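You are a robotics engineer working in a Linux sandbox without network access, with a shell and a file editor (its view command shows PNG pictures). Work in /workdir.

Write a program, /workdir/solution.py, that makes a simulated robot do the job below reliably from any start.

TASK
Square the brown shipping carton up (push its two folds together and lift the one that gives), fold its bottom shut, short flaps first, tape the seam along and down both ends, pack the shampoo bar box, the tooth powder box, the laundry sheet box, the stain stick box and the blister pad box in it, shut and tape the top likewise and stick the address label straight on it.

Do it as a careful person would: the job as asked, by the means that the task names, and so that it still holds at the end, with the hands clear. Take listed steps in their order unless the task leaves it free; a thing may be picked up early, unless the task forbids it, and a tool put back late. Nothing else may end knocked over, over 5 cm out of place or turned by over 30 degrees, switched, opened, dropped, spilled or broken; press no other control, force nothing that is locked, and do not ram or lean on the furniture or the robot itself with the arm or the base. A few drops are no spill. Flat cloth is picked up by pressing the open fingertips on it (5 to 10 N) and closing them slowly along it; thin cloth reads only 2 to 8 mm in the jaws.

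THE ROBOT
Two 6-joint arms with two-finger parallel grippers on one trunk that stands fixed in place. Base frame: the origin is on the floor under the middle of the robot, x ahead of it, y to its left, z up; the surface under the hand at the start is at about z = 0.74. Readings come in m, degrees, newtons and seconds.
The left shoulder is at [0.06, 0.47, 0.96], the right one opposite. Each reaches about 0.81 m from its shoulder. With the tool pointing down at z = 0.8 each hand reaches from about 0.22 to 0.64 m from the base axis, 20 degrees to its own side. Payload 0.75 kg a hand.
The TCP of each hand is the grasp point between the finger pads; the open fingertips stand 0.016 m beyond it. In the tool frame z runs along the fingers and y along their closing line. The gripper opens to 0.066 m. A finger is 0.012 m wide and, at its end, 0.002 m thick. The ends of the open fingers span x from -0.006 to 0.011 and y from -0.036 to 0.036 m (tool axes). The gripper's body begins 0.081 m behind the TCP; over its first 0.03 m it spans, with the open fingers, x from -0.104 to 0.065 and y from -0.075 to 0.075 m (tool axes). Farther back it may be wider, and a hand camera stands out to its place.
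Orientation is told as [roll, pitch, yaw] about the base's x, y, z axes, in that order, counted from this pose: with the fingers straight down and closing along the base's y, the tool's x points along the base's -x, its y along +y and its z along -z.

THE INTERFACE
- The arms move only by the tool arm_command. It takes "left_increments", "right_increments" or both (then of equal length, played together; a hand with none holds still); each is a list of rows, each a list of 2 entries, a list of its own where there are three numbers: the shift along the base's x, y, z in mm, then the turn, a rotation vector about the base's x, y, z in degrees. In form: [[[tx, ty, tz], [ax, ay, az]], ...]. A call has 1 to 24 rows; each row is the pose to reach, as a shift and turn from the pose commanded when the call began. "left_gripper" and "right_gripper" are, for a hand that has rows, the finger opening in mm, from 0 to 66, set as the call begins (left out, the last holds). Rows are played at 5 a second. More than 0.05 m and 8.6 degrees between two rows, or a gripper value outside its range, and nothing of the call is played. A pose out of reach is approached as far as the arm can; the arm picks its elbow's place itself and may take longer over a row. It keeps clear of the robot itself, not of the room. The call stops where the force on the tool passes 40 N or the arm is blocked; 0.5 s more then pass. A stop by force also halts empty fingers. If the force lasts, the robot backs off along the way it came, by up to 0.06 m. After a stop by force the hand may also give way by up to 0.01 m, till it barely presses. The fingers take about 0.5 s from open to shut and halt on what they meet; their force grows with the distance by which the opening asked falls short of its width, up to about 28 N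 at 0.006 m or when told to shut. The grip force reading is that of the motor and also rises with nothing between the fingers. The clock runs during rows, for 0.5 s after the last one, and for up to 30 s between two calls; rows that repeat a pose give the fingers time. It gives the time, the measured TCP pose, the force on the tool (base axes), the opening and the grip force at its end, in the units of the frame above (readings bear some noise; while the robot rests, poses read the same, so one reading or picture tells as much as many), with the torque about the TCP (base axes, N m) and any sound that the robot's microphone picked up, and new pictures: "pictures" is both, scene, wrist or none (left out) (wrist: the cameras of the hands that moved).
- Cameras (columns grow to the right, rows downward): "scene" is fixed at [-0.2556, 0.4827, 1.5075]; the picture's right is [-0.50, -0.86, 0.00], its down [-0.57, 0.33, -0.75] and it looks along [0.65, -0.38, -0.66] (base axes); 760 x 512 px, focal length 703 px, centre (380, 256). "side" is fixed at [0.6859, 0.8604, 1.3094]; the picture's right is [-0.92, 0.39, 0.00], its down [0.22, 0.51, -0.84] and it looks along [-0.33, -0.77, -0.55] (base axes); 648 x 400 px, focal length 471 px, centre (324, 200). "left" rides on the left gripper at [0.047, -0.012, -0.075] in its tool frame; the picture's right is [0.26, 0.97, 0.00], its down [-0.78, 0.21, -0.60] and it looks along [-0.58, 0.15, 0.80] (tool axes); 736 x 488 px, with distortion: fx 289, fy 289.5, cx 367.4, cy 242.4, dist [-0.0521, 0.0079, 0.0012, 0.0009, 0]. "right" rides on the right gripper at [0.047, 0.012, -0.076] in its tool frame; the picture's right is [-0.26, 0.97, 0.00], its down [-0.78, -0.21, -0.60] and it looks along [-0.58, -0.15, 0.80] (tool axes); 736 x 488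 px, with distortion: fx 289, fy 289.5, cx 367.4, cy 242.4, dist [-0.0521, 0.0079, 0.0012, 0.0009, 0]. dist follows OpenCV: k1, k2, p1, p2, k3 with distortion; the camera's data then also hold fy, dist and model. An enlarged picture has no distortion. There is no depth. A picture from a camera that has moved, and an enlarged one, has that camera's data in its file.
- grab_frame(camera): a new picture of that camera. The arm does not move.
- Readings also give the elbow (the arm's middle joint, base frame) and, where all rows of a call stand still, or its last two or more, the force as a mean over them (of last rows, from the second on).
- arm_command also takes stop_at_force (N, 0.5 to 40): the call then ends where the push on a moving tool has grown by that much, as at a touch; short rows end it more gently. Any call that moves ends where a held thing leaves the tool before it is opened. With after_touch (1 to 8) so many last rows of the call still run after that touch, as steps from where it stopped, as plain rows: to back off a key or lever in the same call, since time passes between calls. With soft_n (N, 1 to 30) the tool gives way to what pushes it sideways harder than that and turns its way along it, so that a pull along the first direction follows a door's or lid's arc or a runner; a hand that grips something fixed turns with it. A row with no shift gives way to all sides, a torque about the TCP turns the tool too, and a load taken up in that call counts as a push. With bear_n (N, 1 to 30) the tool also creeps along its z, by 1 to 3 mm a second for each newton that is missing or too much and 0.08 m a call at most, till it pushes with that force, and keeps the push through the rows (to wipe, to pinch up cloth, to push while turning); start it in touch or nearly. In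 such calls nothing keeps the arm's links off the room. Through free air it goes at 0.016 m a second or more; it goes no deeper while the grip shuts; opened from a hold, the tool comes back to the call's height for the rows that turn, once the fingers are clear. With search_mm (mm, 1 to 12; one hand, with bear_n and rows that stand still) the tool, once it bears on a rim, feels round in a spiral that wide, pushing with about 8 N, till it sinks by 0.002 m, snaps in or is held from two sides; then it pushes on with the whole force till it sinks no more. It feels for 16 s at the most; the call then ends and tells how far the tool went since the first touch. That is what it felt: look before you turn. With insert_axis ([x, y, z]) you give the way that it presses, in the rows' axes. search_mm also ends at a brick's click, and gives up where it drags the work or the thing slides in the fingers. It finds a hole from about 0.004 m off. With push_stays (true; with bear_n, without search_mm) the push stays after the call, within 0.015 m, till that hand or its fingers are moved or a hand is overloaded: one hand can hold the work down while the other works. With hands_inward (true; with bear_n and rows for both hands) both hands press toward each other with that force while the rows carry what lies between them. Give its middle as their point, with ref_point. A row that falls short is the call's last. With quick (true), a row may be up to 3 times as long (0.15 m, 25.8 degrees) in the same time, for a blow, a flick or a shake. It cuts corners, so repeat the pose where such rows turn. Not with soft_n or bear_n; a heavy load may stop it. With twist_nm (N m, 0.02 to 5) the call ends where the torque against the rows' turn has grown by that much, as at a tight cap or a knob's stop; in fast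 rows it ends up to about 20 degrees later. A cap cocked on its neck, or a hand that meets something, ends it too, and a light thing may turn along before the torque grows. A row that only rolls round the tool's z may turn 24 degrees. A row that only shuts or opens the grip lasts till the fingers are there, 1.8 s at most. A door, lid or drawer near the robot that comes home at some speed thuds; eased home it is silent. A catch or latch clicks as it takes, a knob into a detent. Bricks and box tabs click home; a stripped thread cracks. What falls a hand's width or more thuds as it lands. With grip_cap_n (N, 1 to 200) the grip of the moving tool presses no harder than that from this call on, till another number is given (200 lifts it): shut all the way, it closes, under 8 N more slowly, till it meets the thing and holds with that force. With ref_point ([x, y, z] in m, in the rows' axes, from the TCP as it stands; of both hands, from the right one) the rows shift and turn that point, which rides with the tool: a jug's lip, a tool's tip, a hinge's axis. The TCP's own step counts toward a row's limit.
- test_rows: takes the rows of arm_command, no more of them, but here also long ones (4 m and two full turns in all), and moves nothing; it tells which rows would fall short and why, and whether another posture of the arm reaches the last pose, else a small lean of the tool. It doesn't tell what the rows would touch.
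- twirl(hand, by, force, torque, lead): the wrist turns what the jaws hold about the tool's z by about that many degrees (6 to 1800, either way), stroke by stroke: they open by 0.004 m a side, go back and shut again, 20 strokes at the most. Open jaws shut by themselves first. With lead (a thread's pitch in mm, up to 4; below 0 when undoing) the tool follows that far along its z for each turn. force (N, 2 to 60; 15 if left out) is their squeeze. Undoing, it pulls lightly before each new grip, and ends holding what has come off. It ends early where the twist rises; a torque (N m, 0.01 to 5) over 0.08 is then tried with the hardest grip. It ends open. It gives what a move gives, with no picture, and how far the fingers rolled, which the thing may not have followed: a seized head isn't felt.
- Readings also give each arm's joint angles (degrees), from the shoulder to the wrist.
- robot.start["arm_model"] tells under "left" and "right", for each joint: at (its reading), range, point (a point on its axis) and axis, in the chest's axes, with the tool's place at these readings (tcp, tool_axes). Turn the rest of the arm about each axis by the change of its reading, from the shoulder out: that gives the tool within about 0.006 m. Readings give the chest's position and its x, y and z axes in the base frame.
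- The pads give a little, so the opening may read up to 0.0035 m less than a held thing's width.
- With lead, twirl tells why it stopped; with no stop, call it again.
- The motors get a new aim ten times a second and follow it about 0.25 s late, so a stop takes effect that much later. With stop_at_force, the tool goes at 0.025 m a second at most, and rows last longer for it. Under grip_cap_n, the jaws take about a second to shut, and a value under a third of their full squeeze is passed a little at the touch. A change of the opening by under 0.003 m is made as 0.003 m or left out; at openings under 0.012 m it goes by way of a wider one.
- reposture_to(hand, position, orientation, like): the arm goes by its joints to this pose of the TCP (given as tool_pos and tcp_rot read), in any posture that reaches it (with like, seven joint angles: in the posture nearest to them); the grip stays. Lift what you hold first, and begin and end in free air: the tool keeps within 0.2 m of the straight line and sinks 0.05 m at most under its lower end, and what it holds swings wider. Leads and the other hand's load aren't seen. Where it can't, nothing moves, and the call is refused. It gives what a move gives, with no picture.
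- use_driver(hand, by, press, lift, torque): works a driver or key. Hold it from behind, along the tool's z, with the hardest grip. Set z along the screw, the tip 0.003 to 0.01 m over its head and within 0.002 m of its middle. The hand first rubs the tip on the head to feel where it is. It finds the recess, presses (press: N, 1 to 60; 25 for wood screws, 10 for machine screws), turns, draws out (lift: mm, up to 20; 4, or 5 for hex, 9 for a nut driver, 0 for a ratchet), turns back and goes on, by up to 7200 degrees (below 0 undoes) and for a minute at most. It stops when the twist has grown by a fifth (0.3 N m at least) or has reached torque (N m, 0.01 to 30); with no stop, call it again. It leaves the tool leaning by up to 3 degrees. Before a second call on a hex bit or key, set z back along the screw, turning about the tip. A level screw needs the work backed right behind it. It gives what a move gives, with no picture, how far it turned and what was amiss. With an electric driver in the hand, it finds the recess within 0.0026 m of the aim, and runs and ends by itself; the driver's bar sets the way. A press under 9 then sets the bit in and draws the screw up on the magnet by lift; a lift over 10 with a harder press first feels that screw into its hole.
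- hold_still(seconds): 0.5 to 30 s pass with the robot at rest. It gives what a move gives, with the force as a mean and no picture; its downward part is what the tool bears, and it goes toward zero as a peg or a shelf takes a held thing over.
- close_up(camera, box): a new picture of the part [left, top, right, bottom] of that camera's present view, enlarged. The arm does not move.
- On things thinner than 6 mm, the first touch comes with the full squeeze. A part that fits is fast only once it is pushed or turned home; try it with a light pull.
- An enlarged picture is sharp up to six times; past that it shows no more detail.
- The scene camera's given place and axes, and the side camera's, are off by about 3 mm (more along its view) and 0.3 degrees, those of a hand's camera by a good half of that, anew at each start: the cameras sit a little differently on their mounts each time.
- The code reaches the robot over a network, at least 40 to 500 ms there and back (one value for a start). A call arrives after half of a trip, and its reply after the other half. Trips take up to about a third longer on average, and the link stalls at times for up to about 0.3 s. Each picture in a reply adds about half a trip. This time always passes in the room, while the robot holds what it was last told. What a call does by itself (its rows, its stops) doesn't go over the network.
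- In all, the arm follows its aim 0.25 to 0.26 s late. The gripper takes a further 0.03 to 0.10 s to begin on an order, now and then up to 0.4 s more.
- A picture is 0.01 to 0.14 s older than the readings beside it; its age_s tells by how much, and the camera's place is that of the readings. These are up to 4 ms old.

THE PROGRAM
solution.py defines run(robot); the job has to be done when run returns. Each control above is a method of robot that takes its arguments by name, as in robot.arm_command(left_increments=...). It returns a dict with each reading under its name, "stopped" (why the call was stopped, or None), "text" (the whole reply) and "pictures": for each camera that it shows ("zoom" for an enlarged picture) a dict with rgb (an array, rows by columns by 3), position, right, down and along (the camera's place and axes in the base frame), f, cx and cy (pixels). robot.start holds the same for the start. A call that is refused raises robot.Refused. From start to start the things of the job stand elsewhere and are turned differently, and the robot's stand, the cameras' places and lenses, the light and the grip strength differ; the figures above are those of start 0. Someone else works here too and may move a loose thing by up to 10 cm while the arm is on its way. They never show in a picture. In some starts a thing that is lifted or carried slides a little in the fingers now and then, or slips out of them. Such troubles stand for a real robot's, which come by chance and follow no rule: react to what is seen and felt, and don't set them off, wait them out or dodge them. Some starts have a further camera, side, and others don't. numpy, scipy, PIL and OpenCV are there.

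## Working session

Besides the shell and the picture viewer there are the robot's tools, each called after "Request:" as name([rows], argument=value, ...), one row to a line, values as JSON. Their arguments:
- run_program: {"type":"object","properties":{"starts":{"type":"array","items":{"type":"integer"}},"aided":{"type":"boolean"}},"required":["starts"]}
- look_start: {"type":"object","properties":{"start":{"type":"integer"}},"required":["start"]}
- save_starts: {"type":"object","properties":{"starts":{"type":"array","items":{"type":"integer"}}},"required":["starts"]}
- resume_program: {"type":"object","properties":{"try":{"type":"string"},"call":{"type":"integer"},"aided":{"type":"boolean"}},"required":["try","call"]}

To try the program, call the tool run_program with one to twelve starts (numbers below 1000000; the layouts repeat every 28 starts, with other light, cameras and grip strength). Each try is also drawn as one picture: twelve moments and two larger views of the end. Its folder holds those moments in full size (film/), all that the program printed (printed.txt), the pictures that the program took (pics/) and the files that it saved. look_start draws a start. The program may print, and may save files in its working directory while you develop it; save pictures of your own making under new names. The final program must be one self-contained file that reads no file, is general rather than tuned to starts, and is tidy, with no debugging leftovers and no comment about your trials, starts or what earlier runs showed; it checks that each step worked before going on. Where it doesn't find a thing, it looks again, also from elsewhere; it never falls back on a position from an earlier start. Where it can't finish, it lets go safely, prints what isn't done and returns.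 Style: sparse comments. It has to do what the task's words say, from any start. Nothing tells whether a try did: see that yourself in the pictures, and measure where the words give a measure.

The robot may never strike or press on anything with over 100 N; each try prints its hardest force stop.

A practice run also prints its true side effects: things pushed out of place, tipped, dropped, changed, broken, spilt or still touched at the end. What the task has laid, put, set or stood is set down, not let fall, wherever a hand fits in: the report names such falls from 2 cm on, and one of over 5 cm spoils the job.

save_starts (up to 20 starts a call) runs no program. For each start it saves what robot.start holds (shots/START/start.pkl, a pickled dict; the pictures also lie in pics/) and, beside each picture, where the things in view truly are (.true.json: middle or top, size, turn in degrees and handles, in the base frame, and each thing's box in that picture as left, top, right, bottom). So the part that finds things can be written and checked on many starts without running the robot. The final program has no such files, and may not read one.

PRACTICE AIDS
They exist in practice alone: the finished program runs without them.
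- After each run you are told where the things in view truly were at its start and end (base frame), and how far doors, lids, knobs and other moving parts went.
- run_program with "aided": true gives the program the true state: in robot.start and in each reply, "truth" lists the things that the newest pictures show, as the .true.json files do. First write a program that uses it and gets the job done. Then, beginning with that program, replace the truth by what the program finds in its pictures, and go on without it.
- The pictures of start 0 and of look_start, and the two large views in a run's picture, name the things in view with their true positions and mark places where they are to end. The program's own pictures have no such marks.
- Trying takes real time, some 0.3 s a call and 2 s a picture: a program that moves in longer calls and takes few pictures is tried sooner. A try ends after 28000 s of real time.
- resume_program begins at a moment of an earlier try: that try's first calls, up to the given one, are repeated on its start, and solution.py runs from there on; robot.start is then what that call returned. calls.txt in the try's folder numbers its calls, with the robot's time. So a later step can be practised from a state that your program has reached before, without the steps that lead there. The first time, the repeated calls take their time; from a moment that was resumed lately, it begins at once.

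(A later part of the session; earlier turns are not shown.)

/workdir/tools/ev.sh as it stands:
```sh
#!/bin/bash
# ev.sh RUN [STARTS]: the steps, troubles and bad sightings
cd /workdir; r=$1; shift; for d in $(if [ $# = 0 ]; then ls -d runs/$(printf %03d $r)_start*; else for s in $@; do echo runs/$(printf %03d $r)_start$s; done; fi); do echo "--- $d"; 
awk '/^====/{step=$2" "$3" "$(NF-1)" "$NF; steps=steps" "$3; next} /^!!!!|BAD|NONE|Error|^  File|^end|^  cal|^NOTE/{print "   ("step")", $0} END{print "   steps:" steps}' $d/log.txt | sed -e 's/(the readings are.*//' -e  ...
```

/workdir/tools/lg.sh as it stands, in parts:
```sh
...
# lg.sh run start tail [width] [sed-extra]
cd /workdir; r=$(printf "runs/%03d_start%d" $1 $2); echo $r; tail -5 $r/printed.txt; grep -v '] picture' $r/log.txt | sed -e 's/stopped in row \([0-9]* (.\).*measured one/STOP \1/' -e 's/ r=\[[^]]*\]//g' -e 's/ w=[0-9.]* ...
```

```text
truly, parts that move: brown shipping carton back bottom flap turns from 90 (shut) to 0 (open) degrees: 0 at the start, -7.3 to 90.3 on the way, 90 at the end; brown shipping carton back wall turns from 90 (shut) to 0 (open) degrees: 178 at the start, 45 to 178 on the way, 88.4 at the end; brown shipping carton front bottom flap turns from 90 (shut) to 0 (open) degrees: 0 at the start, -3.8 to 90.3 on the way, 90 at the end; brown shipping carton left bottom flap turns from 90 (shut) to 0 (open) degrees: 0 at the start, 0 to 104.3 on the way, 89.7 at the end; brown shipping carton back top flap turns from 90 (shut) to 0 (open) degrees: 0 at the start, -2.3 to 90.3 on the way, 90.2 at the end; brown shipping carton left wall turns from 90 (shut) to 0 (open) degrees: 2 at the start, 2 to 135 on the way, 91.6 at the end; brown shipping carton left top flap turns from 90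 (shut) to 0 (open) degrees: 0 at the start, 0 to 105.6 on the way, 89.9 at the end; brown shipping carton front top flap turns from 90 (shut) to 0 (open) degrees: 0 at the start, -0.3 to 90.3 on the way, 90.2 at the end

start 249364: the program ran to its end; ended at 1046 s after 736 calls; force stops 0; side effects: none; picture: runs/069_start249364/film.png
truly, at the start (base frame, m): brown shipping carton middle [0.403, 0.055, 0.742], turned -90.0 degrees; shampoo bar box middle [0.269, 0.313, 0.757], turned 33.0 degrees; brown shipping carton inside top [0.358, 0.055, 0.828], turned -90.0 degrees; tooth powder box middle [0.503, 0.239, 0.758], turned 34.0 degrees; laundry sheet box middle [0.577, 0.371, 0.755], turned -22.0 degrees; stain stick box middle [0.44, 0.406, 0.756], turned 2.0 degrees; blister pad box middle [0.603, -0.06, 0.753], turned 166.0 degrees; address label middle [0.513, -0.48, 0.815], turned -90.0 degrees; brown shipping carton back bottom flap middle [0.309, -0.115, 0.752], turned to 0.0 degrees (shut 90.0, open 0.0); brown shipping carton right bottom flap middle [0.313, -0.15, 0.745], turned to -0.0 degrees (shut 90.0, open 0.0); brown shipping carton back wall middle [0.403, -0.115, 0.752], turned to 178.0 degrees (shut 90.0, open 0.0); brown shipping carton front bottom flap middle [0.309, 0.055, 0.742], turned to 0.0 degrees (shut 90.0, open 0.0); brown shipping carton left bottom flap middle [0.313, 0.09, 0.749], turned to 0.0 degrees (shut 90.0, open 0.0); brown shipping carton right wall middle [0.403, -0.15, 0.745], turned to 2.0 degrees (shut 90.0, open 0.0); brown shipping carton left wall middle [0.403, 0.09, 0.749], turned to 2.0 degrees (shut 90.0, open 0.0); brown shipping carton left top flap middle [0.493, 0.09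, 0.749], turned to 0.0 degrees (shut 90.0, open 0.0)
truly, at the end (base frame, m): brown shipping carton middle [0.457, 0.016, 0.792], turned -89.0 degrees; tooth powder box middle [0.406, 0.081, 0.765], turned -93.0 degrees; laundry sheet box middle [0.363, 0.015, 0.795], turned 112.0 degrees; address label middle [0.332, 0.019, 0.845], turned 1.0 degrees; brown shipping carton right top flap middle [0.373, -0.062, 0.839], turned to 90.0 degrees (shut 90.0, open 0.0); brown shipping carton left top flap middle [0.369, 0.095, 0.839], turned to 90.0 degrees (shut 90.0, open 0.0); brown shipping carton right wall middle [0.372, -0.105, 0.792], turned to 91.2 degrees (shut 90.0, open 0.0); brown shipping carton left wall middle [0.369, 0.139, 0.792], turned to 91.2 degrees (shut 90.0, open 0.0); red tape gun middle [0.413, -0.345, 0.769], turned 10.0 degrees; brown shipping carton back top flap middle [0.327, 0.018, 0.843], turned to 90.2 degrees (shut 90.0, open 0.0); brown shipping carton left bottom flap middle [0.369, 0.095, 0.745], turned to 89.7 degrees (shut 90.0, open 0.0); brown shipping carton front top flap middle [0.414, 0.015, 0.843], turned to 90.2 degrees (shut 90.0, open 0.0); brown shipping carton back wall middle [0.284, 0.017, 0.792], turned to 88.8 degrees (shut 90.0, open 0.0); brown shipping carton back bottom flap middle [0.327, 0.018, 0.742], turned to 90.0 degrees (shut 90.0, open 0.0); label feeder middle [0.539, -0.48, 0.777], turned -90.0 degrees
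truly, parts that move: brown shipping carton back bottom flap turns from 90 (shut) to 0 (open) degrees: 0 at the start, -8.4 to 90.3 on the way, 90 at the end; brown shipping carton right bottom flap turns from 90 (shut) to 0 (open) degrees: -0 at the start, -0 to 107.3 on the way, 89.7 at the end; brown shipping carton back wall turns from 90 (shut) to 0 (open) degrees: 178 at the start, 45 to 178 on the way, 88.8 at the end; brown shipping carton front bottom flap turns from 90 (shut) to 0 (open) degrees: 0 at the start, -7.5 to 90.3 on the way, 90 at the end; brown shipping carton left bottom flap turns from 90 (shut) to 0 (open) degrees: 0 at the start, 0 to 101.6 on the way, 89.7 at the end; brown shipping carton right wall turns from 90 (shut) to 0 (open) degrees: 2 at the start, 2 to 135 on the way, 91.2 at the end; brown shipping carton left wall turns from 90 (shut) to 0 (open) degrees: 2 at the start, 2 to 135 on the way, 91.2 at the end; brown shipping carton left top flap turns from 90 (shut) to 0 (open) degrees: 0 at the start, 0 to 106.7 on the way, 90 at the end

start 54817: the program ran to its end; ended at 400 s after 267 calls; force stops 0; side effects: none; picture: runs/069_start54817/film.png
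truly, at the start (base frame, m): brown shipping carton middle [0.431, 0.182, 0.742], turned -86.0 degrees; shampoo bar box middle [0.391, 0.42, 0.757], turned -93.0 degrees; brown shipping carton inside top [0.386, 0.179, 0.828], turned -86.0 degrees; tooth powder box middle [0.41, 0.576, 0.758], turned -131.0 degrees; laundry sheet box middle [0.574, 0.414, 0.755], turned -89.0 degrees; stain stick box middle [0.691, 0.47, 0.756], turned -165.0 degrees; blister pad box middle [0.696, 0.264, 0.753], turned 68.0 degrees; address label middle [0.635, -0.369, 0.815], turned -74.0 degrees; brown shipping carton back bottom flap middle [0.349, 0.006, 0.752], turned to 0.0 degrees (shut 90.0, open 0.0); brown shipping carton back wall middle [0.442, 0.012, 0.752], turned to 178.0 degrees (shut 90.0, open 0.0); brown shipping carton front bottom flap middle [0.337, 0.175, 0.742], turned to 0.0 degrees (shut 90.0, open 0.0); brown shipping carton left bottom flap middle [0.338, 0.211, 0.749], turned to 0.0 degrees (shut 90.0, open 0.0); brown shipping carton left wall middle [0.428, 0.217, 0.749], turned to 2.0 degrees (shut 90.0, open 0.0); brown shipping carton back top flap middle [0.536, 0.019, 0.752], turned to 0.0 degrees (shut 90.0, open 0.0); brown shipping carton left top flap middle [0.518, 0.223, 0.749], turned to 0.0 degrees (shut 90.0, open 0.0); brown shipping carton front top flap middle [0.524, 0.188, 0.742], turned to 0.0 degrees (shut 90.0, open 0.0)
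truly, at the end (base frame, m): brown shipping carton middle [0.26, 0.123, 0.871], turned -89.0 degrees; shampoo bar box middle [0.391, 0.42, 0.757], turned -93.0 degrees; brown shipping carton inside top [0.345, 0.125, 0.918], turned -89.0 degrees; tooth powder box middle [0.41, 0.576, 0.758], turned -131.0 degrees; laundry sheet box middle [0.574, 0.414, 0.755], turned -89.0 degrees; stain stick box middle [0.691, 0.47, 0.756], turned -165.0 degrees; blister pad box middle [0.606, 0.293, 0.753], turned 68.0 degrees; address label middle [0.635, -0.369, 0.815], turned -74.0 degrees; brown shipping carton right bottom flap middle [0.346, 0.049, 0.921], turned to 90.0 degrees (shut 90.0, open 0.0); brown shipping carton front bottom flap middle [0.301, 0.124, 0.923], turned to 90.3 degrees (shut 90.0, open 0.0); brown shipping carton back bottom flap middle [0.388, 0.131, 0.926], turned to 90.2 degrees (shut 90.0, open 0.0); brown shipping carton right wall middle [0.349, 0.006, 0.874], turned to 91.5 degrees (shut 90.0, open 0.0); brown shipping carton left bottom flap middle [0.344, 0.207, 0.921], turned to 90.0 degrees (shut 90.0, open 0.0); brown shipping carton back wall middle [0.433, 0.132, 0.877], turned to 88.5 degrees (shut 90.0, open 0.0); brown shipping carton left wall middle [0.343, 0.25, 0.874], turned to 91.5 degrees (shut 90.0, open 0.0); brown shipping carton back top flap middle [0.436, 0.132, 0.783], turned to -0.2 degrees (shut 90.0, open 0.0)
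truly, parts that move: brown shipping carton back bottom flap turns from 90 (shut) to 0 (open) degrees: 0 at the start, -9.5 to 90.3 on the way, 90.2 at the end; brown shipping carton back wall turns from 90 (shut) to 0 (open) degrees: 178 at the start, 45 to 178 on the way, 88.5 at the end; brown shipping carton front bottom flap turns from 90 (shut) to 0 (open) degrees: 0 at the start, -4.2 to 90.3 on the way, 90.3 at the end; brown shipping carton left bottom flap turns from 90 (shut) to 0 (open) degrees: 0 at the start, 0 to 104.3 on the way, 90 at the end; brown shipping carton left wall turns from 90 (shut) to 0 (open) degrees: 2 at the start, 2 to 135 on the way, 91.5 at the end; brown shipping carton back top flap turns from 90 (shut) to 0 (open) degrees: 0 at the start, -2.4 to 0.7 on the way, -0.2 at the end; brown shipping carton left top flap turns from 90 (shut) to 0 (open) degrees: 0 at the start, 0 to 0.4 on the way, 0.4 at the end; brown shipping carton front top flap turns from 90 (shut) to 0 (open) degrees: 0 at the start, 0 to 1.3 on the way, 1.3 at the end
Gave up: the tape gun is not to be seen where it should be. Not done: tape the bottom's first half; turn the carton; tape the bottom's second half; lay the carton over; set it upright; pack the shampoo bar box; pack the tooth powder box; pack the blister pad box; pack the stain stick box; pack the laundry sheet box; fold the top's short flaps; bend the top's long flaps in; shut the top; tape the top's first half; turn the carton; tape the top's second half; lay the label on; press it down

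start 388059: the program ran to its end; ended at 1196 s after 742 calls; force stops 0; side effects: none; picture: runs/069_start388059/film.png
truly, at the start (base frame, m): brown shipping carton middle [0.324, 0.037, 0.742], turned 10.0 degrees; shampoo bar box middle [0.353, 0.503, 0.757], turned -129.0 degrees; brown shipping carton inside top [0.332, -0.007, 0.828], turned 10.0 degrees; tooth powder box middle [0.271, 0.274, 0.758], turned 21.0 degrees; laundry sheet box middle [0.389, 0.354, 0.755], turned -87.0 degrees; stain stick box middle [0.465, 0.292, 0.756], turned -97.0 degrees; blister pad box middle [0.508, 0.456, 0.753], turned 89.0 degrees; address label middle [0.439, -0.463, 0.815], turned -128.0 degrees; brown shipping carton left bottom flap middle [0.306, -0.058, 0.749], turned to 0.0 degrees (shut 90.0, open 0.0); brown shipping carton left wall middle [0.29, 0.03, 0.749], turned to 2.0 degrees (shut 90.0, open 0.0); brown shipping carton front bottom flap middle [0.341, -0.056, 0.742], turned to 0.0 degrees (shut 90.0, open 0.0); brown shipping carton left top flap middle [0.274, 0.119, 0.749], turned to 0.0 degrees (shut 90.0, open 0.0); brown shipping carton front top flap middle [0.308, 0.129, 0.742], turned to 0.0 degrees (shut 90.0, open 0.0); brown shipping carton back top flap middle [0.475, 0.159, 0.752], turned to 0.0 degrees (shut 90.0, open 0.0); brown shipping carton right top flap middle [0.51, 0.162, 0.745], turned to -0.0 degrees (shut 90.0, open 0.0); brown shipping carton back bottom flap middle [0.508, -0.025, 0.752], turned to 0.0 degrees (shut 90.0, open 0.0)
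truly, at the end (base frame, m): brown shipping carton middle [0.467, 0.021, 0.792], turned -90.0 degrees; laundry sheet box middle [0.372, 0.016, 0.795], turned -68.0 degrees; address label middle [0.341, 0.025, 0.845], turned 0.0 degrees; brown shipping carton right top flap middle [0.381, -0.058, 0.839], turned to 90.0 degrees (shut 90.0, open 0.0); brown shipping carton left top flap middle [0.379, 0.1, 0.839], turned to 90.0 degrees (shut 90.0, open 0.0); brown shipping carton right wall middle [0.38, -0.101, 0.792], turned to 90.5 degrees (shut 90.0, open 0.0); red tape gun middle [0.426, -0.296, 0.769], turned 2.0 degrees; brown shipping carton left wall middle [0.379, 0.143, 0.792], turned to 90.5 degrees (shut 90.0, open 0.0); brown shipping carton back top flap middle [0.336, 0.021, 0.843], turned to 90.2 degrees (shut 90.0, open 0.0); brown shipping carton front top flap middle [0.423, 0.02, 0.843], turned to 90.2 degrees (shut 90.0, open 0.0); label feeder middle [0.46, -0.479, 0.777], turned -128.0 degrees; brown shipping carton back wall middle [0.293, 0.021, 0.792], turned to 89.5 degrees (shut 90.0, open 0.0); brown shipping carton back bottom flap middle [0.336, 0.021, 0.742], turned to 90.0 degrees (shut 90.0, open 0.0); brown shipping carton front bottom flap middle [0.423, 0.02, 0.742], turned to 90.0 degrees (shut 90.0, open 0.0)
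truly, parts that move: brown shipping carton left bottom flap turns from 90 (shut) to 0 (open) degrees: 0 at the start, 0 to 105.2 on the way, 89.7 at the end; brown shipping carton left wall turns from 90 (shut) to 0 (open) degrees: 2 at the start, 2 to 135 on the way, 90.5 at the end; brown shipping carton front bottom flap turns from 90 (shut) to 0 (open) degrees: 0 at the start, -3.2 to 90.3 on the way, 90 at the end; brown shipping carton left top flap turns from 90 (shut) to 0 (open) degrees: 0 at the start, 0 to 107.2 on the way, 90 at the end; brown shipping carton front top flap turns from 90 (shut) to 0 (open) degrees: 0 at the start, -1.4 to 90.3 on the way, 90.2 at the end; brown shipping carton back top flap turns from 90 (shut) to 0 (open) degrees: 0 at the start, -1.2 to 90.3 on the way, 90.2 at the end; brown shipping carton right top flap turns from 90 (shut) to 0 (open) degrees: -0 at the start, -0 to 106.2 on the way, 90 at the end; brown shipping carton back bottom flap turns from 90 (shut) to 0 (open) degrees: 0 at the start, -8.6 to 90.3 on the way, 90 at the end

start 175041: the program ran to its end; ended at 1230 s after 758 calls; force stops 0; side effects: none; picture: runs/069_start175041/film.png
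truly, at the start (base frame, m): brown shipping carton middle [0.395, -0.134, 0.742], turned -59.0 degrees; shampoo bar box middle [0.316, 0.051, 0.757], turned 86.0 degrees; brown shipping carton inside top [0.357, -0.157, 0.828], turned -59.0 degrees; tooth powder box middle [0.428, 0.084, 0.758], turned 149.0 degrees; laundry sheet box middle [0.46, 0.381, 0.755], turned 138.0 degrees; stain stick box middle [0.525, 0.169, 0.756], turned -19.0 degrees; blister pad box middle [0.658, -0.157, 0.753], turned -106.0 degrees; address label middle [0.679, -0.551, 0.815], turned -89.0 degrees; brown shipping carton back bottom flap middle [0.403, -0.328, 0.752], turned to 0.0 degrees (shut 90.0, open 0.0); brown shipping carton back wall middle [0.483, -0.279, 0.752], turned to 178.0 degrees (shut 90.0, open 0.0); brown shipping carton right bottom flap middle [0.425, -0.356, 0.745], turned to -0.0 degrees (shut 90.0, open 0.0); brown shipping carton front bottom flap middle [0.315, -0.183, 0.742], turned to 0.0 degrees (shut 90.0, open 0.0); brown shipping carton right wall middle [0.502, -0.309, 0.745], turned to 2.0 degrees (shut 90.0, open 0.0); brown shipping carton left bottom flap middle [0.3, -0.151, 0.749], turned to 0.0 degrees (shut 90.0, open 0.0); brown shipping carton left wall middle [0.376, -0.104, 0.749], turned to 2.0 degrees (shut 90.0, open 0.0); brown shipping carton back top flap middle [0.563, -0.23, 0.752], turned to 0.0 degrees (shut 90.0, open 0.0)
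truly, at the end (base frame, m): brown shipping carton middle [0.471, 0.021, 0.792], turned -88.0 degrees; tooth powder box middle [0.424, 0.08, 0.765], turned -89.0 degrees; laundry sheet box middle [0.378, 0.018, 0.795], turned 114.0 degrees; address label middle [0.343, 0.02, 0.845], turned 2.0 degrees; brown shipping carton left top flap middle [0.382, 0.098, 0.839], turned to 89.9 degrees (shut 90.0, open 0.0); brown shipping carton right top flap middle [0.388, -0.059, 0.839], turned to 89.9 degrees (shut 90.0, open 0.0); brown shipping carton left wall middle [0.381, 0.141, 0.792], turned to 90.7 degrees (shut 90.0, open 0.0); brown shipping carton right wall middle [0.388, -0.102, 0.792], turned to 90.7 degrees (shut 90.0, open 0.0); brown shipping carton back top flap middle [0.341, 0.019, 0.843], turned to 90.2 degrees (shut 90.0, open 0.0); brown shipping carton front top flap middle [0.428, 0.02, 0.843], turned to 90.2 degrees (shut 90.0, open 0.0); brown shipping carton back wall middle [0.298, 0.018, 0.792], turned to 89.3 degrees (shut 90.0, open 0.0); brown shipping carton back bottom flap middle [0.341, 0.019, 0.742], turned to 90.0 degrees (shut 90.0, open 0.0); red tape gun middle [0.445, -0.544, 0.769], turned 11.0 degrees; brown shipping carton front bottom flap middle [0.428, 0.02, 0.742], turned to 90.0 degrees (shut 90.0, open 0.0)
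truly, parts that move: brown shipping carton back bottom flap turns from 90 (shut) to 0 (open) degrees: 0 at the start, -10 to 90.3 on the way, 90 at the end; brown shipping carton back wall turns from 90 (shut) to 0 (open) degrees: 178 at the start, 45 to 178 on the way, 89.3 at the end; brown shipping carton right bottom flap turns from 90 (shut) to 0 (open) degrees: -0 at the start, -0 to 103.7 on the way, 89.7 at the end; brown shipping carton front bottom flap turns from 90 (shut) to 0 (open) degrees: 0 at the start, -3.1 to 90.3 on the way, 90 at the end; brown shipping carton right wall turns from 90 (shut) to 0 (open) degrees: 2 at the start, 2 to 135 on the way, 90.7 at the end; brown shipping carton left bottom flap turns from 90 (shut) to 0 (open) degrees: 0 at the start, 0 to 107.8 on the way, 89.7 at the end; brown shipping carton left wall turns from 90 (shut) to 0 (open) degrees: 2 at the start, 2 to 90.9 on the way, 90.7 at the end; brown shipping carton back top flap turns from 90 (shut) to 0 (open) degrees: 0 at the start, -2.8 to 90.3 on the way, 90.2 at the end

start 898035: the program ran to its end; ended at 1221 s after 841 calls; force stops 2, the hardest at 50 N; side effects: none; picture: runs/069_start898035/film.png
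truly, at the start (base frame, m): brown shipping carton middle [0.498, 0.195, 0.742], turned -87.0 degrees; shampoo bar box middle [0.444, 0.383, 0.757], turned -67.0 degrees; brown shipping carton inside top [0.453, 0.193, 0.828], turned -87.0 degrees; tooth powder box middle [0.46, 0.587, 0.758], turned -41.0 degrees; laundry sheet box middle [0.705, 0.459, 0.755], turned 101.0 degrees; stain stick box middle [0.706, 0.176, 0.756], turned -135.0 degrees; blister pad box middle [0.592, 0.396, 0.753], turned -60.0 degrees; address label middle [0.536, -0.395, 0.815], turned -77.0 degrees; brown shipping carton back bottom flap middle [0.412, 0.021, 0.752], turned to 0.0 degrees (shut 90.0, open 0.0); brown shipping carton back wall middle [0.506, 0.025, 0.752], turned to 178.0 degrees (shut 90.0, open 0.0); brown shipping carton front bottom flap middle [0.404, 0.19, 0.742], turned to 0.0 degrees (shut 90.0, open 0.0); brown shipping carton left bottom flap middle [0.406, 0.226, 0.749], turned to 0.0 degrees (shut 90.0, open 0.0); brown shipping carton left wall middle [0.496, 0.23, 0.749], turned to 2.0 degrees (shut 90.0, open 0.0); brown shipping carton back top flap middle [0.6, 0.03, 0.752], turned to 0.0 degrees (shut 90.0, open 0.0); brown shipping carton front top flap middle [0.591, 0.2, 0.742], turned to 0.0 degrees (shut 90.0, open 0.0); brown shipping carton left top flap middle [0.586, 0.234, 0.749], turned to 0.0 degrees (shut 90.0, open 0.0)
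truly, at the end (base frame, m): brown shipping carton middle [0.505, 0.024, 0.792], turned -90.0 degrees; address label middle [0.376, 0.03, 0.845], turned 0.0 degrees; brown shipping carton right top flap middle [0.419, -0.054, 0.839], turned to 90.0 degrees (shut 90.0, open 0.0); brown shipping carton right wall middle [0.418, -0.097, 0.792], turned to 90.5 degrees (shut 90.0, open 0.0); brown shipping carton left top flap middle [0.418, 0.104, 0.839], turned to 90.0 degrees (shut 90.0, open 0.0); brown shipping carton left wall middle [0.418, 0.147, 0.792], turned to 90.5 degrees (shut 90.0, open 0.0); brown shipping carton back top flap middle [0.375, 0.026, 0.843], turned to 90.2 degrees (shut 90.0, open 0.0); brown shipping carton front top flap middle [0.462, 0.024, 0.843], turned to 90.2 degrees (shut 90.0, open 0.0); label feeder middle [0.562, -0.389, 0.777], turned -77.0 degrees; brown shipping carton back wall middle [0.332, 0.026, 0.792], turned to 89.5 degrees (shut 90.0, open 0.0); brown shipping carton back bottom flap middle [0.375, 0.026, 0.742], turned to 90.0 degrees (shut 90.0, open 0.0); red tape gun middle [0.65, -0.166, 0.769], turned 14.0 degrees
truly, parts that move: brown shipping carton back bottom flap turns from 90 (shut) to 0 (open) degrees: 0 at the start, -10.6 to 90.3 on the way, 90 at the end; brown shipping carton back wall turns from 90 (shut) to 0 (open) degrees: 178 at the start, 45 to 178 on the way, 89.5 at the end; brown shipping carton front bottom flap turns from 90 (shut) to 0 (open) degrees: 0 at the start, -4.1 to 90.3 on the way, 90 at the end; brown shipping carton left bottom flap turns from 90 (shut) to 0 (open) degrees: 0 at the start, 0 to 103.6 on the way, 89.7 at the end; brown shipping carton left wall turns from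 90 (shut) to 0 (open) degrees: 2 at the start, 2 to 135 on the way, 90.5 at the end; brown shipping carton back top flap turns from 90 (shut) to 0 (open) degrees: 0 at the start, -2.7 to 90.3 on the way, 90.2 at the end; brown shipping carton front top flap turns from 90 (shut) to 0 (open) degrees: 0 at the start, -0.3 to 90.3 on the way, 90.2 at the end; brown shipping carton left top flap turns from 90 (shut) to 0 (open) degrees: 0 at the start, 0 to 107.9 on the way, 90 at the end

start 470874: the program ran to its end; ended at 1149 s after 715 calls; force stops 0; side effects: none; picture: runs/069_start470874/film.png
truly, at the start (base frame, m): brown shipping carton middle [0.423, 0.145, 0.742], turned -96.0 degrees; shampoo bar box middle [0.499, 0.537, 0.757], turned -27.0 degrees; brown shipping carton inside top [0.379, 0.15, 0.828], turned -96.0 degrees; tooth powder box middle [0.386, 0.497, 0.758], turned 83.0 degrees; laundry sheet box middle [0.302, 0.346, 0.755], turned -26.0 degrees; stain stick box middle [0.45, 0.38, 0.756], turned -91.0 degrees; blister pad box middle [0.564, 0.408, 0.753], turned 50.0 degrees; address label middle [0.647, -0.303, 0.815], turned -75.0 degrees; brown shipping carton back bottom flap middle [0.312, -0.014, 0.752], turned to 0.0 degrees (shut 90.0, open 0.0); brown shipping carton back wall middle [0.406, -0.024, 0.752], turned to 178.0 degrees (shut 90.0, open 0.0); brown shipping carton front bottom flap middle [0.33, 0.155, 0.742], turned to 0.0 degrees (shut 90.0, open 0.0); brown shipping carton left bottom flap middle [0.337, 0.189, 0.749], turned to 0.0 degrees (shut 90.0, open 0.0); brown shipping carton left wall middle [0.427, 0.18, 0.749], turned to 2.0 degrees (shut 90.0, open 0.0); brown shipping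 carton back top flap middle [0.499, -0.033, 0.752], turned to 0.0 degrees (shut 90.0, open 0.0); red tape gun middle [0.388, -0.223, 0.769], turned 10.0 degrees; brown shipping carton front top flap middle [0.516, 0.136, 0.742], turned to 0.0 degrees (shut 90.0, open 0.0)
truly, at the end (base frame, m): brown shipping carton middle [0.471, 0.037, 0.792], turned -84.0 degrees; laundry sheet box middle [0.38, 0.027, 0.795], turned 118.0 degrees; address label middle [0.343, 0.029, 0.845], turned 6.0 degrees; red tape gun middle [0.389, -0.228, 0.769], turned 9.0 degrees; brown shipping carton right top flap middle [0.393, -0.048, 0.839], turned to 89.9 degrees (shut 90.0, open 0.0); brown shipping carton left top flap middle [0.376, 0.108, 0.839], turned to 89.9 degrees (shut 90.0, open 0.0); brown shipping carton right wall middle [0.397, -0.091, 0.792], turned to 91.3 degrees (shut 90.0, open 0.0); brown shipping carton left wall middle [0.373, 0.151, 0.792], turned to 91.3 degrees (shut 90.0, open 0.0); brown shipping carton back top flap middle [0.341, 0.028, 0.843], turned to 90.2 degrees (shut 90.0, open 0.0); brown shipping carton front top flap middle [0.428, 0.032, 0.843], turned to 90.2 degrees (shut 90.0, open 0.0); brown shipping carton back wall middle [0.298, 0.024, 0.792], turned to 88.7 degrees (shut 90.0, open 0.0); brown shipping carton back bottom flap middle [0.341, 0.028, 0.742], turned to 90.0 degrees (shut 90.0, open 0.0); brown shipping carton front bottom flap middle [0.428, 0.032, 0.742], turned to 90.0 degrees (shut 90.0, open 0.0); label feeder middle [0.672, -0.296, 0.777], turned -75.0 degrees
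truly, parts that move: brown shipping carton back bottom flap turns from 90 (shut) to 0 (open) degrees: 0 at the start, -10.9 to 90.3 on the way, 90 at the end; brown shipping carton back wall turns from 90 (shut) to 0 (open) degrees: 178 at the start, 45 to 178 on the way, 88.7 at the end; brown shipping carton front bottom flap turns from 90 (shut) to 0 (open) degrees: 0 at the start, -8.7 to 90.3 on the way, 90 at the end; brown shipping carton left bottom flap turns from 90 (shut) to 0 (open) degrees: 0 at the start, 0 to 107.9 on the way, 89.7 at the end; brown shipping carton left wall turns from 90 (shut) to 0 (open) degrees: 2 at the start, 2 to 135 on the way, 91.3 at the end; brown shipping carton back top flap turns from 90 (shut) to 0 (open) degrees: 0 at the start, -1.6 to 90.3 on the way, 90.2 at the end; brown shipping carton front top flap turns from 90 (shut) to 0 (open) degrees: 0 at the start, -0.2 to 90.3 on the way, 90.2 at the end; brown shipping carton left top flap turns from 90 (shut) to 0 (open) degrees: 0 at the start, 0 to 107.6 on the way, 89.9 at the end

start 23: the program ran to its end; ended at 961 s after 684 calls; force stops 0; side effects: none; picture: runs/069_start23/film.png
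truly, at the start (base frame, m): brown shipping carton middle [0.492, 0.143, 0.742], turned -91.0 degrees; shampoo bar box middle [0.3, 0.195, 0.757], turned -110.0 degrees; brown shipping carton inside top [0.448, 0.144, 0.828], turned -91.0 degrees; tooth powder box middle [0.34, 0.46, 0.758], turned -67.0 degrees; laundry sheet box middle [0.441, 0.515, 0.755], turned 105.0 degrees; stain stick box middle [0.641, 0.31, 0.756], turned 14.0 degrees; blister pad box middle [0.385, 0.315, 0.753], turned 166.0 degrees; address label middle [0.431, -0.468, 0.815], turned -82.0 degrees; label feeder middle [0.457, -0.464, 0.777], turned -82.0 degrees; brown shipping carton left bottom flap middle [0.403, 0.18, 0.749], turned to 0.0 degrees (shut 90.0, open 0.0); brown shipping carton left wall middle [0.493, 0.178, 0.749], turned to 2.0 degrees (shut 90.0, open 0.0); red tape gun middle [0.44, -0.284, 0.769], turned -3.0 degrees; brown shipping carton front bottom flap middle [0.398, 0.145, 0.742], turned to 0.0 degrees (shut 90.0, open 0.0); brown shipping carton left top flap middle [0.583, 0.176, 0.749], turned to 0.0 degrees (shut 90.0, open 0.0); brown shipping carton front top flap middle [0.586, 0.141, 0.742], turned to 0.0 degrees (shut 90.0, open 0.0)
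truly, at the end (base frame, m): brown shipping carton middle [0.469, 0.033, 0.792], turned -83.0 degrees; laundry sheet box middle [0.377, 0.021, 0.795], turned 119.0 degrees; address label middle [0.342, 0.021, 0.845], turned 7.0 degrees; brown shipping carton right top flap middle [0.393, -0.052, 0.839], turned to 90.0 degrees (shut 90.0, open 0.0); brown shipping carton left top flap middle [0.372, 0.104, 0.839], turned to 90.0 degrees (shut 90.0, open 0.0); brown shipping carton left wall middle [0.368, 0.147, 0.792], turned to 92.0 degrees (shut 90.0, open 0.0); brown shipping carton right wall middle [0.396, -0.095, 0.792], turned to 92.0 degrees (shut 90.0, open 0.0); red tape gun middle [0.438, -0.288, 0.769], turned -3.0 degrees; brown shipping carton back top flap middle [0.339, 0.024, 0.843], turned to 90.2 degrees (shut 90.0, open 0.0); brown shipping carton front top flap middle [0.426, 0.028, 0.843], turned to 90.2 degrees (shut 90.0, open 0.0); label feeder middle [0.458, -0.464, 0.777], turned -82.0 degrees; brown shipping carton back wall middle [0.296, 0.019, 0.792], turned to 88.0 degrees (shut 90.0, open 0.0); brown shipping carton back bottom flap middle [0.339, 0.024, 0.742], turned to 90.0 degrees (shut 90.0, open 0.0)
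truly, parts that move: brown shipping carton left bottom flap turns from 90 (shut) to 0 (open) degrees: 0 at the start, 0 to 103.3 on the way, 89.8 at the end; brown shipping carton left wall turns from 90 (shut) to 0 (open) degrees: 2 at the start, 2 to 135 on the way, 92 at the end; brown shipping carton front bottom flap turns from 90 (shut) to 0 (open) degrees: 0 at the start, -3.5 to 90.3 on the way, 90 at the end; brown shipping carton left top flap turns from 90 (shut) to 0 (open) degrees: 0 at the start, 0 to 107 on the way, 90 at the end; brown shipping carton front top flap turns from 90 (shut) to 0 (open) degrees: 0 at the start, -1.4 to 90.3 on the way, 90.2 at the end; brown shipping carton right bottom flap turns from 90 (shut) to 0 (open) degrees: -0 at the start, -0 to 105.5 on the way, 89.8 at the end; brown shipping carton back bottom flap turns from 90 (shut) to 0 (open) degrees: 0 at the start, -8.2 to 90.3 on the way, 90 at the end; brown shipping carton back wall turns from 90 (shut) to 0 (open) degrees: 178 at the start, 45 to 178 on the way, 88 at the end

start 2: the program ran to its end; ended at 1000 s after 696 calls; force stops 0; side effects: none; picture: runs/069_start2/film.png
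truly, at the start (base frame, m): brown shipping carton middle [0.353, 0.094, 0.742], turned -91.0 degrees; shampoo bar box middle [0.271, 0.509, 0.757], turned 117.0 degrees; brown shipping carton inside top [0.308, 0.095, 0.828], turned -91.0 degrees; tooth powder box middle [0.446, 0.499, 0.758], turned -16.0 degrees; laundry sheet box middle [0.392, 0.304, 0.755], turned -120.0 degrees; stain stick box middle [0.576, 0.132, 0.756], turned -32.0 degrees; blister pad box middle [0.544, 0.397, 0.753], turned -84.0 degrees; address label middle [0.475, -0.442, 0.815], turned -114.0 degrees; brown shipping carton back bottom flap middle [0.256, -0.073, 0.752], turned to 0.0 degrees (shut 90.0, open 0.0); brown shipping carton front bottom flap middle [0.259, 0.096, 0.742], turned to 0.0 degrees (shut 90.0, open 0.0); brown shipping carton back wall middle [0.349, -0.075, 0.752], turned to 178.0 degrees (shut 90.0, open 0.0); brown shipping carton left bottom flap middle [0.264, 0.131, 0.749], turned to 0.0 degrees (shut 90.0, open 0.0); brown shipping carton left wall middle [0.354, 0.13, 0.749], turned to 2.0 degrees (shut 90.0, open 0.0); brown shipping carton back top flap middle [0.443, -0.077, 0.752], turned to 0.0 degrees (shut 90.0, open 0.0); brown shipping carton front top flap middle [0.447, 0.092, 0.742], turned to 0.0 degrees (shut 90.0, open 0.0); brown shipping carton left top flap middle [0.444, 0.128, 0.749], turned to 0.0 degrees (shut 90.0, open 0.0)
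truly, at the end (base frame, m): brown shipping carton middle [0.46, 0.025, 0.792], turned -87.0 degrees; tooth powder box middle [0.407, 0.088, 0.765], turned 92.0 degrees; laundry sheet box middle [0.366, 0.022, 0.795], turned -64.0 degrees; address label middle [0.332, 0.021, 0.845], turned 4.0 degrees; red tape gun middle [0.404, -0.267, 0.769], turned 9.0 degrees; brown shipping carton right top flap middle [0.378, -0.058, 0.839], turned to 90.0 degrees (shut 90.0, open 0.0); brown shipping carton right wall middle [0.38, -0.101, 0.792], turned to 90.1 degrees (shut 90.0, open 0.0); brown shipping carton left top flap middle [0.369, 0.099, 0.839], turned to 89.9 degrees (shut 90.0, open 0.0); brown shipping carton left wall middle [0.366, 0.142, 0.792], turned to 90.1 degrees (shut 90.0, open 0.0); brown shipping carton back top flap middle [0.33, 0.018, 0.843], turned to 90.2 degrees (shut 90.0, open 0.0); brown shipping carton front top flap middle [0.417, 0.023, 0.843], turned to 90.2 degrees (shut 90.0, open 0.0); brown shipping carton back wall middle [0.287, 0.016, 0.792], turned to 89.9 degrees (shut 90.0, open 0.0); label feeder middle [0.498, -0.453, 0.777], turned -114.0 degrees; brown shipping carton back bottom flap middle [0.33, 0.018, 0.742], turned to 90.0 degrees (shut 90.0, open 0.0); brown shipping carton front bottom flap middle [0.417, 0.023, 0.742], turned to 90.0 degrees (shut 90.0, open 0.0)
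truly, parts that move: brown shipping carton back bottom flap turns from 90 (shut) to 0 (open) degrees: 0 at the start, -9.7 to 90.3 on the way, 90 at the end; brown shipping carton front bottom flap turns from 90 (shut) to 0 (open) degrees: 0 at the start, -2.8 to 90.3 on the way, 90 at the end; brown shipping carton back wall turns from 90 (shut) to 0 (open) degrees: 178 at the start, 45 to 178 on the way, 89.9 at the end; brown shipping carton left bottom flap turns from 90 (shut) to 0 (open) degrees: 0 at the start, 0 to 104.9 on the way, 89.7 at the end; brown shipping carton left wall turns from 90 (shut) to 0 (open) degrees: 2 at the start, 2 to 135 on the way, 90.1 at the end; brown shipping carton back top flap turns from 90 (shut) to 0 (open) degrees: 0 at the start, -1.2 to 90.3 on the way, 90.2 at the end; brown shipping carton front top flap turns from 90 (shut) to 0 (open) degrees: 0 at the start, -0.5 to 90.3 on the way, 90.2 at the end; brown shipping carton left top flap turns from 90 (shut) to 0 (open) degrees: 0 at the start, 0 to 107.5 on the way, 89.9 at the end

start 10: the program ran to its end; ended at 1036 s after 687 calls; force stops 0; side effects: none; picture: runs/069_start10/film.png
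truly, at the start (base frame, m): brown shipping carton middle [0.453, 0.205, 0.742], turned -91.0 degrees; shampoo bar box middle [0.412, 0.452, 0.757], turned 90.0 degrees; brown shipping carton inside top [0.409, 0.206, 0.828], turned -91.0 degrees; tooth powder box middle [0.312, 0.414, 0.758], turned 48.0 degrees; laundry sheet box middle [0.524, 0.569, 0.755], turned -46.0 degrees; stain stick box middle [0.647, 0.419, 0.756], turned -125.0 degrees; blister pad box middle [0.55, 0.436, 0.753], turned -83.0 degrees; address label middle [0.5, -0.352, 0.815], turned -122.0 degrees; brown shipping carton back bottom flap middle [0.357, 0.036, 0.752], turned to 0.0 degrees (shut 90.0, open 0.0); brown shipping carton back wall middle [0.451, 0.035, 0.752], turned to 178.0 degrees (shut 90.0, open 0.0); brown shipping carton front bottom flap middle [0.36, 0.206, 0.742], turned to 0.0 degrees (shut 90.0, open 0.0); brown shipping carton left bottom flap middle [0.364, 0.241, 0.749], turned to 0.0 degrees (shut 90.0, open 0.0); brown shipping carton left wall middle [0.454, 0.24, 0.749], turned to 2.0 degrees (shut 90.0, open 0.0); brown shipping carton back top flap middle [0.544, 0.033, 0.752], turned to 0.0 degrees (shut 90.0, open 0.0); red tape gun middle [0.491, -0.158, 0.769], turned 17.0 degrees; brown shipping carton left top flap middle [0.544, 0.238, 0.749], turned to 0.0 degrees (shut 90.0, open 0.0)
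truly, at the end (base frame, m): brown shipping carton middle [0.456, 0.043, 0.792], turned -90.0 degrees; laundry sheet box middle [0.359, 0.047, 0.795], turned -68.0 degrees; address label middle [0.331, 0.048, 0.845], turned 0.0 degrees; brown shipping carton right top flap middle [0.37, -0.035, 0.839], turned to 89.9 degrees (shut 90.0, open 0.0); brown shipping carton right wall middle [0.37, -0.078, 0.792], turned to 90.6 degrees (shut 90.0, open 0.0); brown shipping carton left top flap middle [0.369, 0.123, 0.839], turned to 89.9 degrees (shut 90.0, open 0.0); brown shipping carton left wall middle [0.369, 0.166, 0.792], turned to 90.6 degrees (shut 90.0, open 0.0); red tape gun middle [0.488, -0.172, 0.769], turned 17.0 degrees; brown shipping carton back top flap middle [0.326, 0.045, 0.843], turned to 90.2 degrees (shut 90.0, open 0.0); brown shipping carton front top flap middle [0.413, 0.043, 0.843], turned to 90.2 degrees (shut 90.0, open 0.0); brown shipping carton left bottom flap middle [0.369, 0.123, 0.745], turned to 89.7 degrees (shut 90.0, open 0.0); label feeder middle [0.522, -0.366, 0.777], turned -122.0 degrees; brown shipping carton back wall middle [0.283, 0.045, 0.792], turned to 89.4 degrees (shut 90.0, open 0.0); brown shipping carton back bottom flap middle [0.326, 0.045, 0.742], turned to 90.0 degrees (shut 90.0, open 0.0); brown shipping carton front bottom flap middle [0.413, 0.043, 0.742], turned to 90.0 degrees (shut 90.0, open 0.0)
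truly, parts that move: brown shipping carton back bottom flap turns from 90 (shut) to 0 (open) degrees: 0 at the start, -9 to 90.3 on the way, 90 at the end; brown shipping carton back wall turns from 90 (shut) to 0 (open) degrees: 178 at the start, 45 to 178 on the way, 89.4 at the end; brown shipping carton front bottom flap turns from 90 (shut) to 0 (open) degrees: 0 at the start, -3.9 to 90.3 on the way, 90 at the end; brown shipping carton left bottom flap turns from 90 (shut) to 0 (open) degrees: 0 at the start, 0 to 104.8 on the way, 89.7 at the end; brown shipping carton left wall turns from 90 (shut) to 0 (open) degrees: 2 at the start, 2 to 135 on the way, 90.6 at the end; brown shipping carton back top flap turns from 90 (shut) to 0 (open) degrees: 0 at the start, -1 to 90.3 on the way, 90.2 at the end; brown shipping carton left top flap turns from 90 (shut) to 0 (open) degrees: 0 at the start, 0 to 107.9 on the way, 89.9 at the end; brown shipping carton front top flap turns from 90 (shut) to 0 (open) degrees: 0 at the start, -0.2 to 90.3 on the way, 90.2 at the end
```

```bash
cd /workdir; W=150 tools/ev.sh 69 | grep -v '  cal' | sed -e 's/steps: 0 1 2 3 4 5 6 7 8 9 10 11 12 13 14 15 16 17 18 19 20 21 22 23 24 25$/all/' -e 's/ rt=[0-9]*//'
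```

```text
--- runs/069_start10
   ([656] 25 t=1004) end 687 1033.5 3323.974330663681
   all
--- runs/069_start118605
   ([25] 2 t=33) NOTE pull stain stick left [620 52 756] 80
   ([25] 2 t=33) NOTE pull stain stick left [620 53 756] 80
   ([680] 25 t=1211) end 711 1245.0 3718.221254348755
   all
--- runs/069_start175041
   ([727] 25 t=1196) end 758 1226.6 3621.410465478897
   all
--- runs/069_start2
   ([665] 25 t=971) end 696 999.1 3082.570340871811
   all
--- runs/069_start219183
   ([369] 15 t=588) !!!! [380] pack the blister pad box: the blister pad box has been moved
   ([419] 16 t=663)   see stain stick [513 398 756]/99  NONE 0.3s
   ([694] 25 t=1102) end 725 1132.8 3423.514533519745
   steps: 0 1 2 3 4 5 6 7 8 9 10 11 12 13 14 15 15 15 16 17 18 19 20 21 22 23 24 25
--- runs/069_start23
   ([653] 25 t=932) end 684 959.8 2905.4745948314667
   all
--- runs/069_start249364
   ([25] 2 t=24) NOTE pull blister pad right [609 -56 753] 50
   ([25] 2 t=24)   see tooth powder [482 523 758]/31  NONE 0.3s
   ([383] 14 t=546)   see tooth powder [482 523 758]/31  NONE 0.3s
   ([705] 25 t=1017) end 736 1045.2 3197.603393793106
   all
--- runs/069_start388059
   ([224] 10 t=367) !!!! [244] tape the bottom's second half: the arms were stopped: stopped in row 11 (right hand): the held thing left the t
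   ([711] 25 t=1162) end 742 1193.1 3743.6620285511017
   steps: 0 1 2 3 4 5 6 7 8 9 10 10 10 11 12 13 14 15 16 17 18 19 20 21 22 23 24 25
--- runs/069_start470874
   ([396] 16 t=635)   see stain stick [447 375 756]/89 err [6.1 -14.1 1.0]/-0.3 BAD 0.3s
   ([396] 16 t=635) !!!! [404] pack the stain stick box: the stain stick box is not where it was
   ([414] 16 t=660)   see stain stick [447 375 756]/89  NONE 0.2s
   ([684] 25 t=1114) end 715 1146.0 3603.913160800934
   steps: 0 1 2 3 4 5 6 7 8 9 10 11 12 13 14 15 16 16 16 17 18 19 20 21 22 23 24 25
--- runs/069_start54817
   ([25] 2 t=28) NOTE pull blister pad left [688 270 753] 95
   ([127] 8 t=192) !!!! [163] tape the bottom's first half: the arms were stopped: stopped in row 11 (right hand): the held thing left the tool
   ([163] 8 t=257)   see find_gun [496 -21 767]/77  NONE 2.0s
   ([163] 8 t=257)   see find_gun [496 -21 767]/77  NONE 2.1s
   ([163] 8 t=257)   see find_gun [496 -21 767]/77  NONE 2.0s
   ([163] 8 t=257) !!!! [185] recover: the tape gun is not to be seen where it should be
   ([185] 8 t=280) !!!! [220] recover: the arms were stopped: stopped in row 17 (right hand): the held thing left the tool
   ([220] 8 t=341)   see find_gun [542 -236 767]/-17  NONE 2.2s
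   ([220] 8 t=341)   see find_gun [542 -236 767]/-17  NONE 2.1s
   ([220] 8 t=341)   see find_gun [542 -236 767]/-17  NONE 1.9s
   ([220] 8 t=341) !!!! [242] recover: the tape gun is not to be seen where it should be
   ([242] 8 t=367)   see find_gun [542 -236 767]/-17  NONE 1.9s
   ([242] 8 t=367)   see find_gun [542 -236 767]/-17  NONE 2.0s
   ([242] 8 t=367)   see find_gun [542 -236 767]/-17  NONE 2.3s
   ([242] 8 t=367) !!!! [264] recover: the tape gun is not to be seen where it should be
   ([242] 8 t=367) end 267 399.5 1205.7163417339325
   steps: 0 1 2 3 4 5 6 7 8 8 8 8 8
--- runs/069_start699399
   ([25] 2 t=28) NOTE pull stain stick left [635 157 756] 50
   ([662] 25 t=1029) end 693 1058.6 3273.415023803711
   all
--- runs/069_start898035
   ([25] 2 t=26) NOTE pull laundry sheet left [703 460 755] 65
   ([25] 2 t=26)   see stain stick [704 180 756]/45  NONE 0.3s
   ([25] 2 t=26) NOTE pull stain stick left [700 176 756] 97
   ([25] 2 t=26) NOTE pull stain stick left [653 202 756] 50
   ([550] 21 t=809) !!!! [575] tape the top's first half: the arms were stopped: stopped in row 17 (right hand): the force on the tool passed 
   ([595] 21 t=877) !!!! [619] tape the top's first half: the arms were stopped: stopped in row 22 (right hand): the force on the tool passed 
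   ([810] 25 t=1191) end 841 1219.2 3815.8604769706726
   steps: 0 1 2 3 4 5 6 7 8 9 10 11 12 13 14 15 16 17 18 19 20 21 21 21 21 21 22 23 24 25
```

```bash
cd /workdir; python tools/strip.py 69 8,10,21,23; python -c "
from PIL import Image; print(Image.open('view/m.png').size)"
```

```text
(1908, 1236)
```

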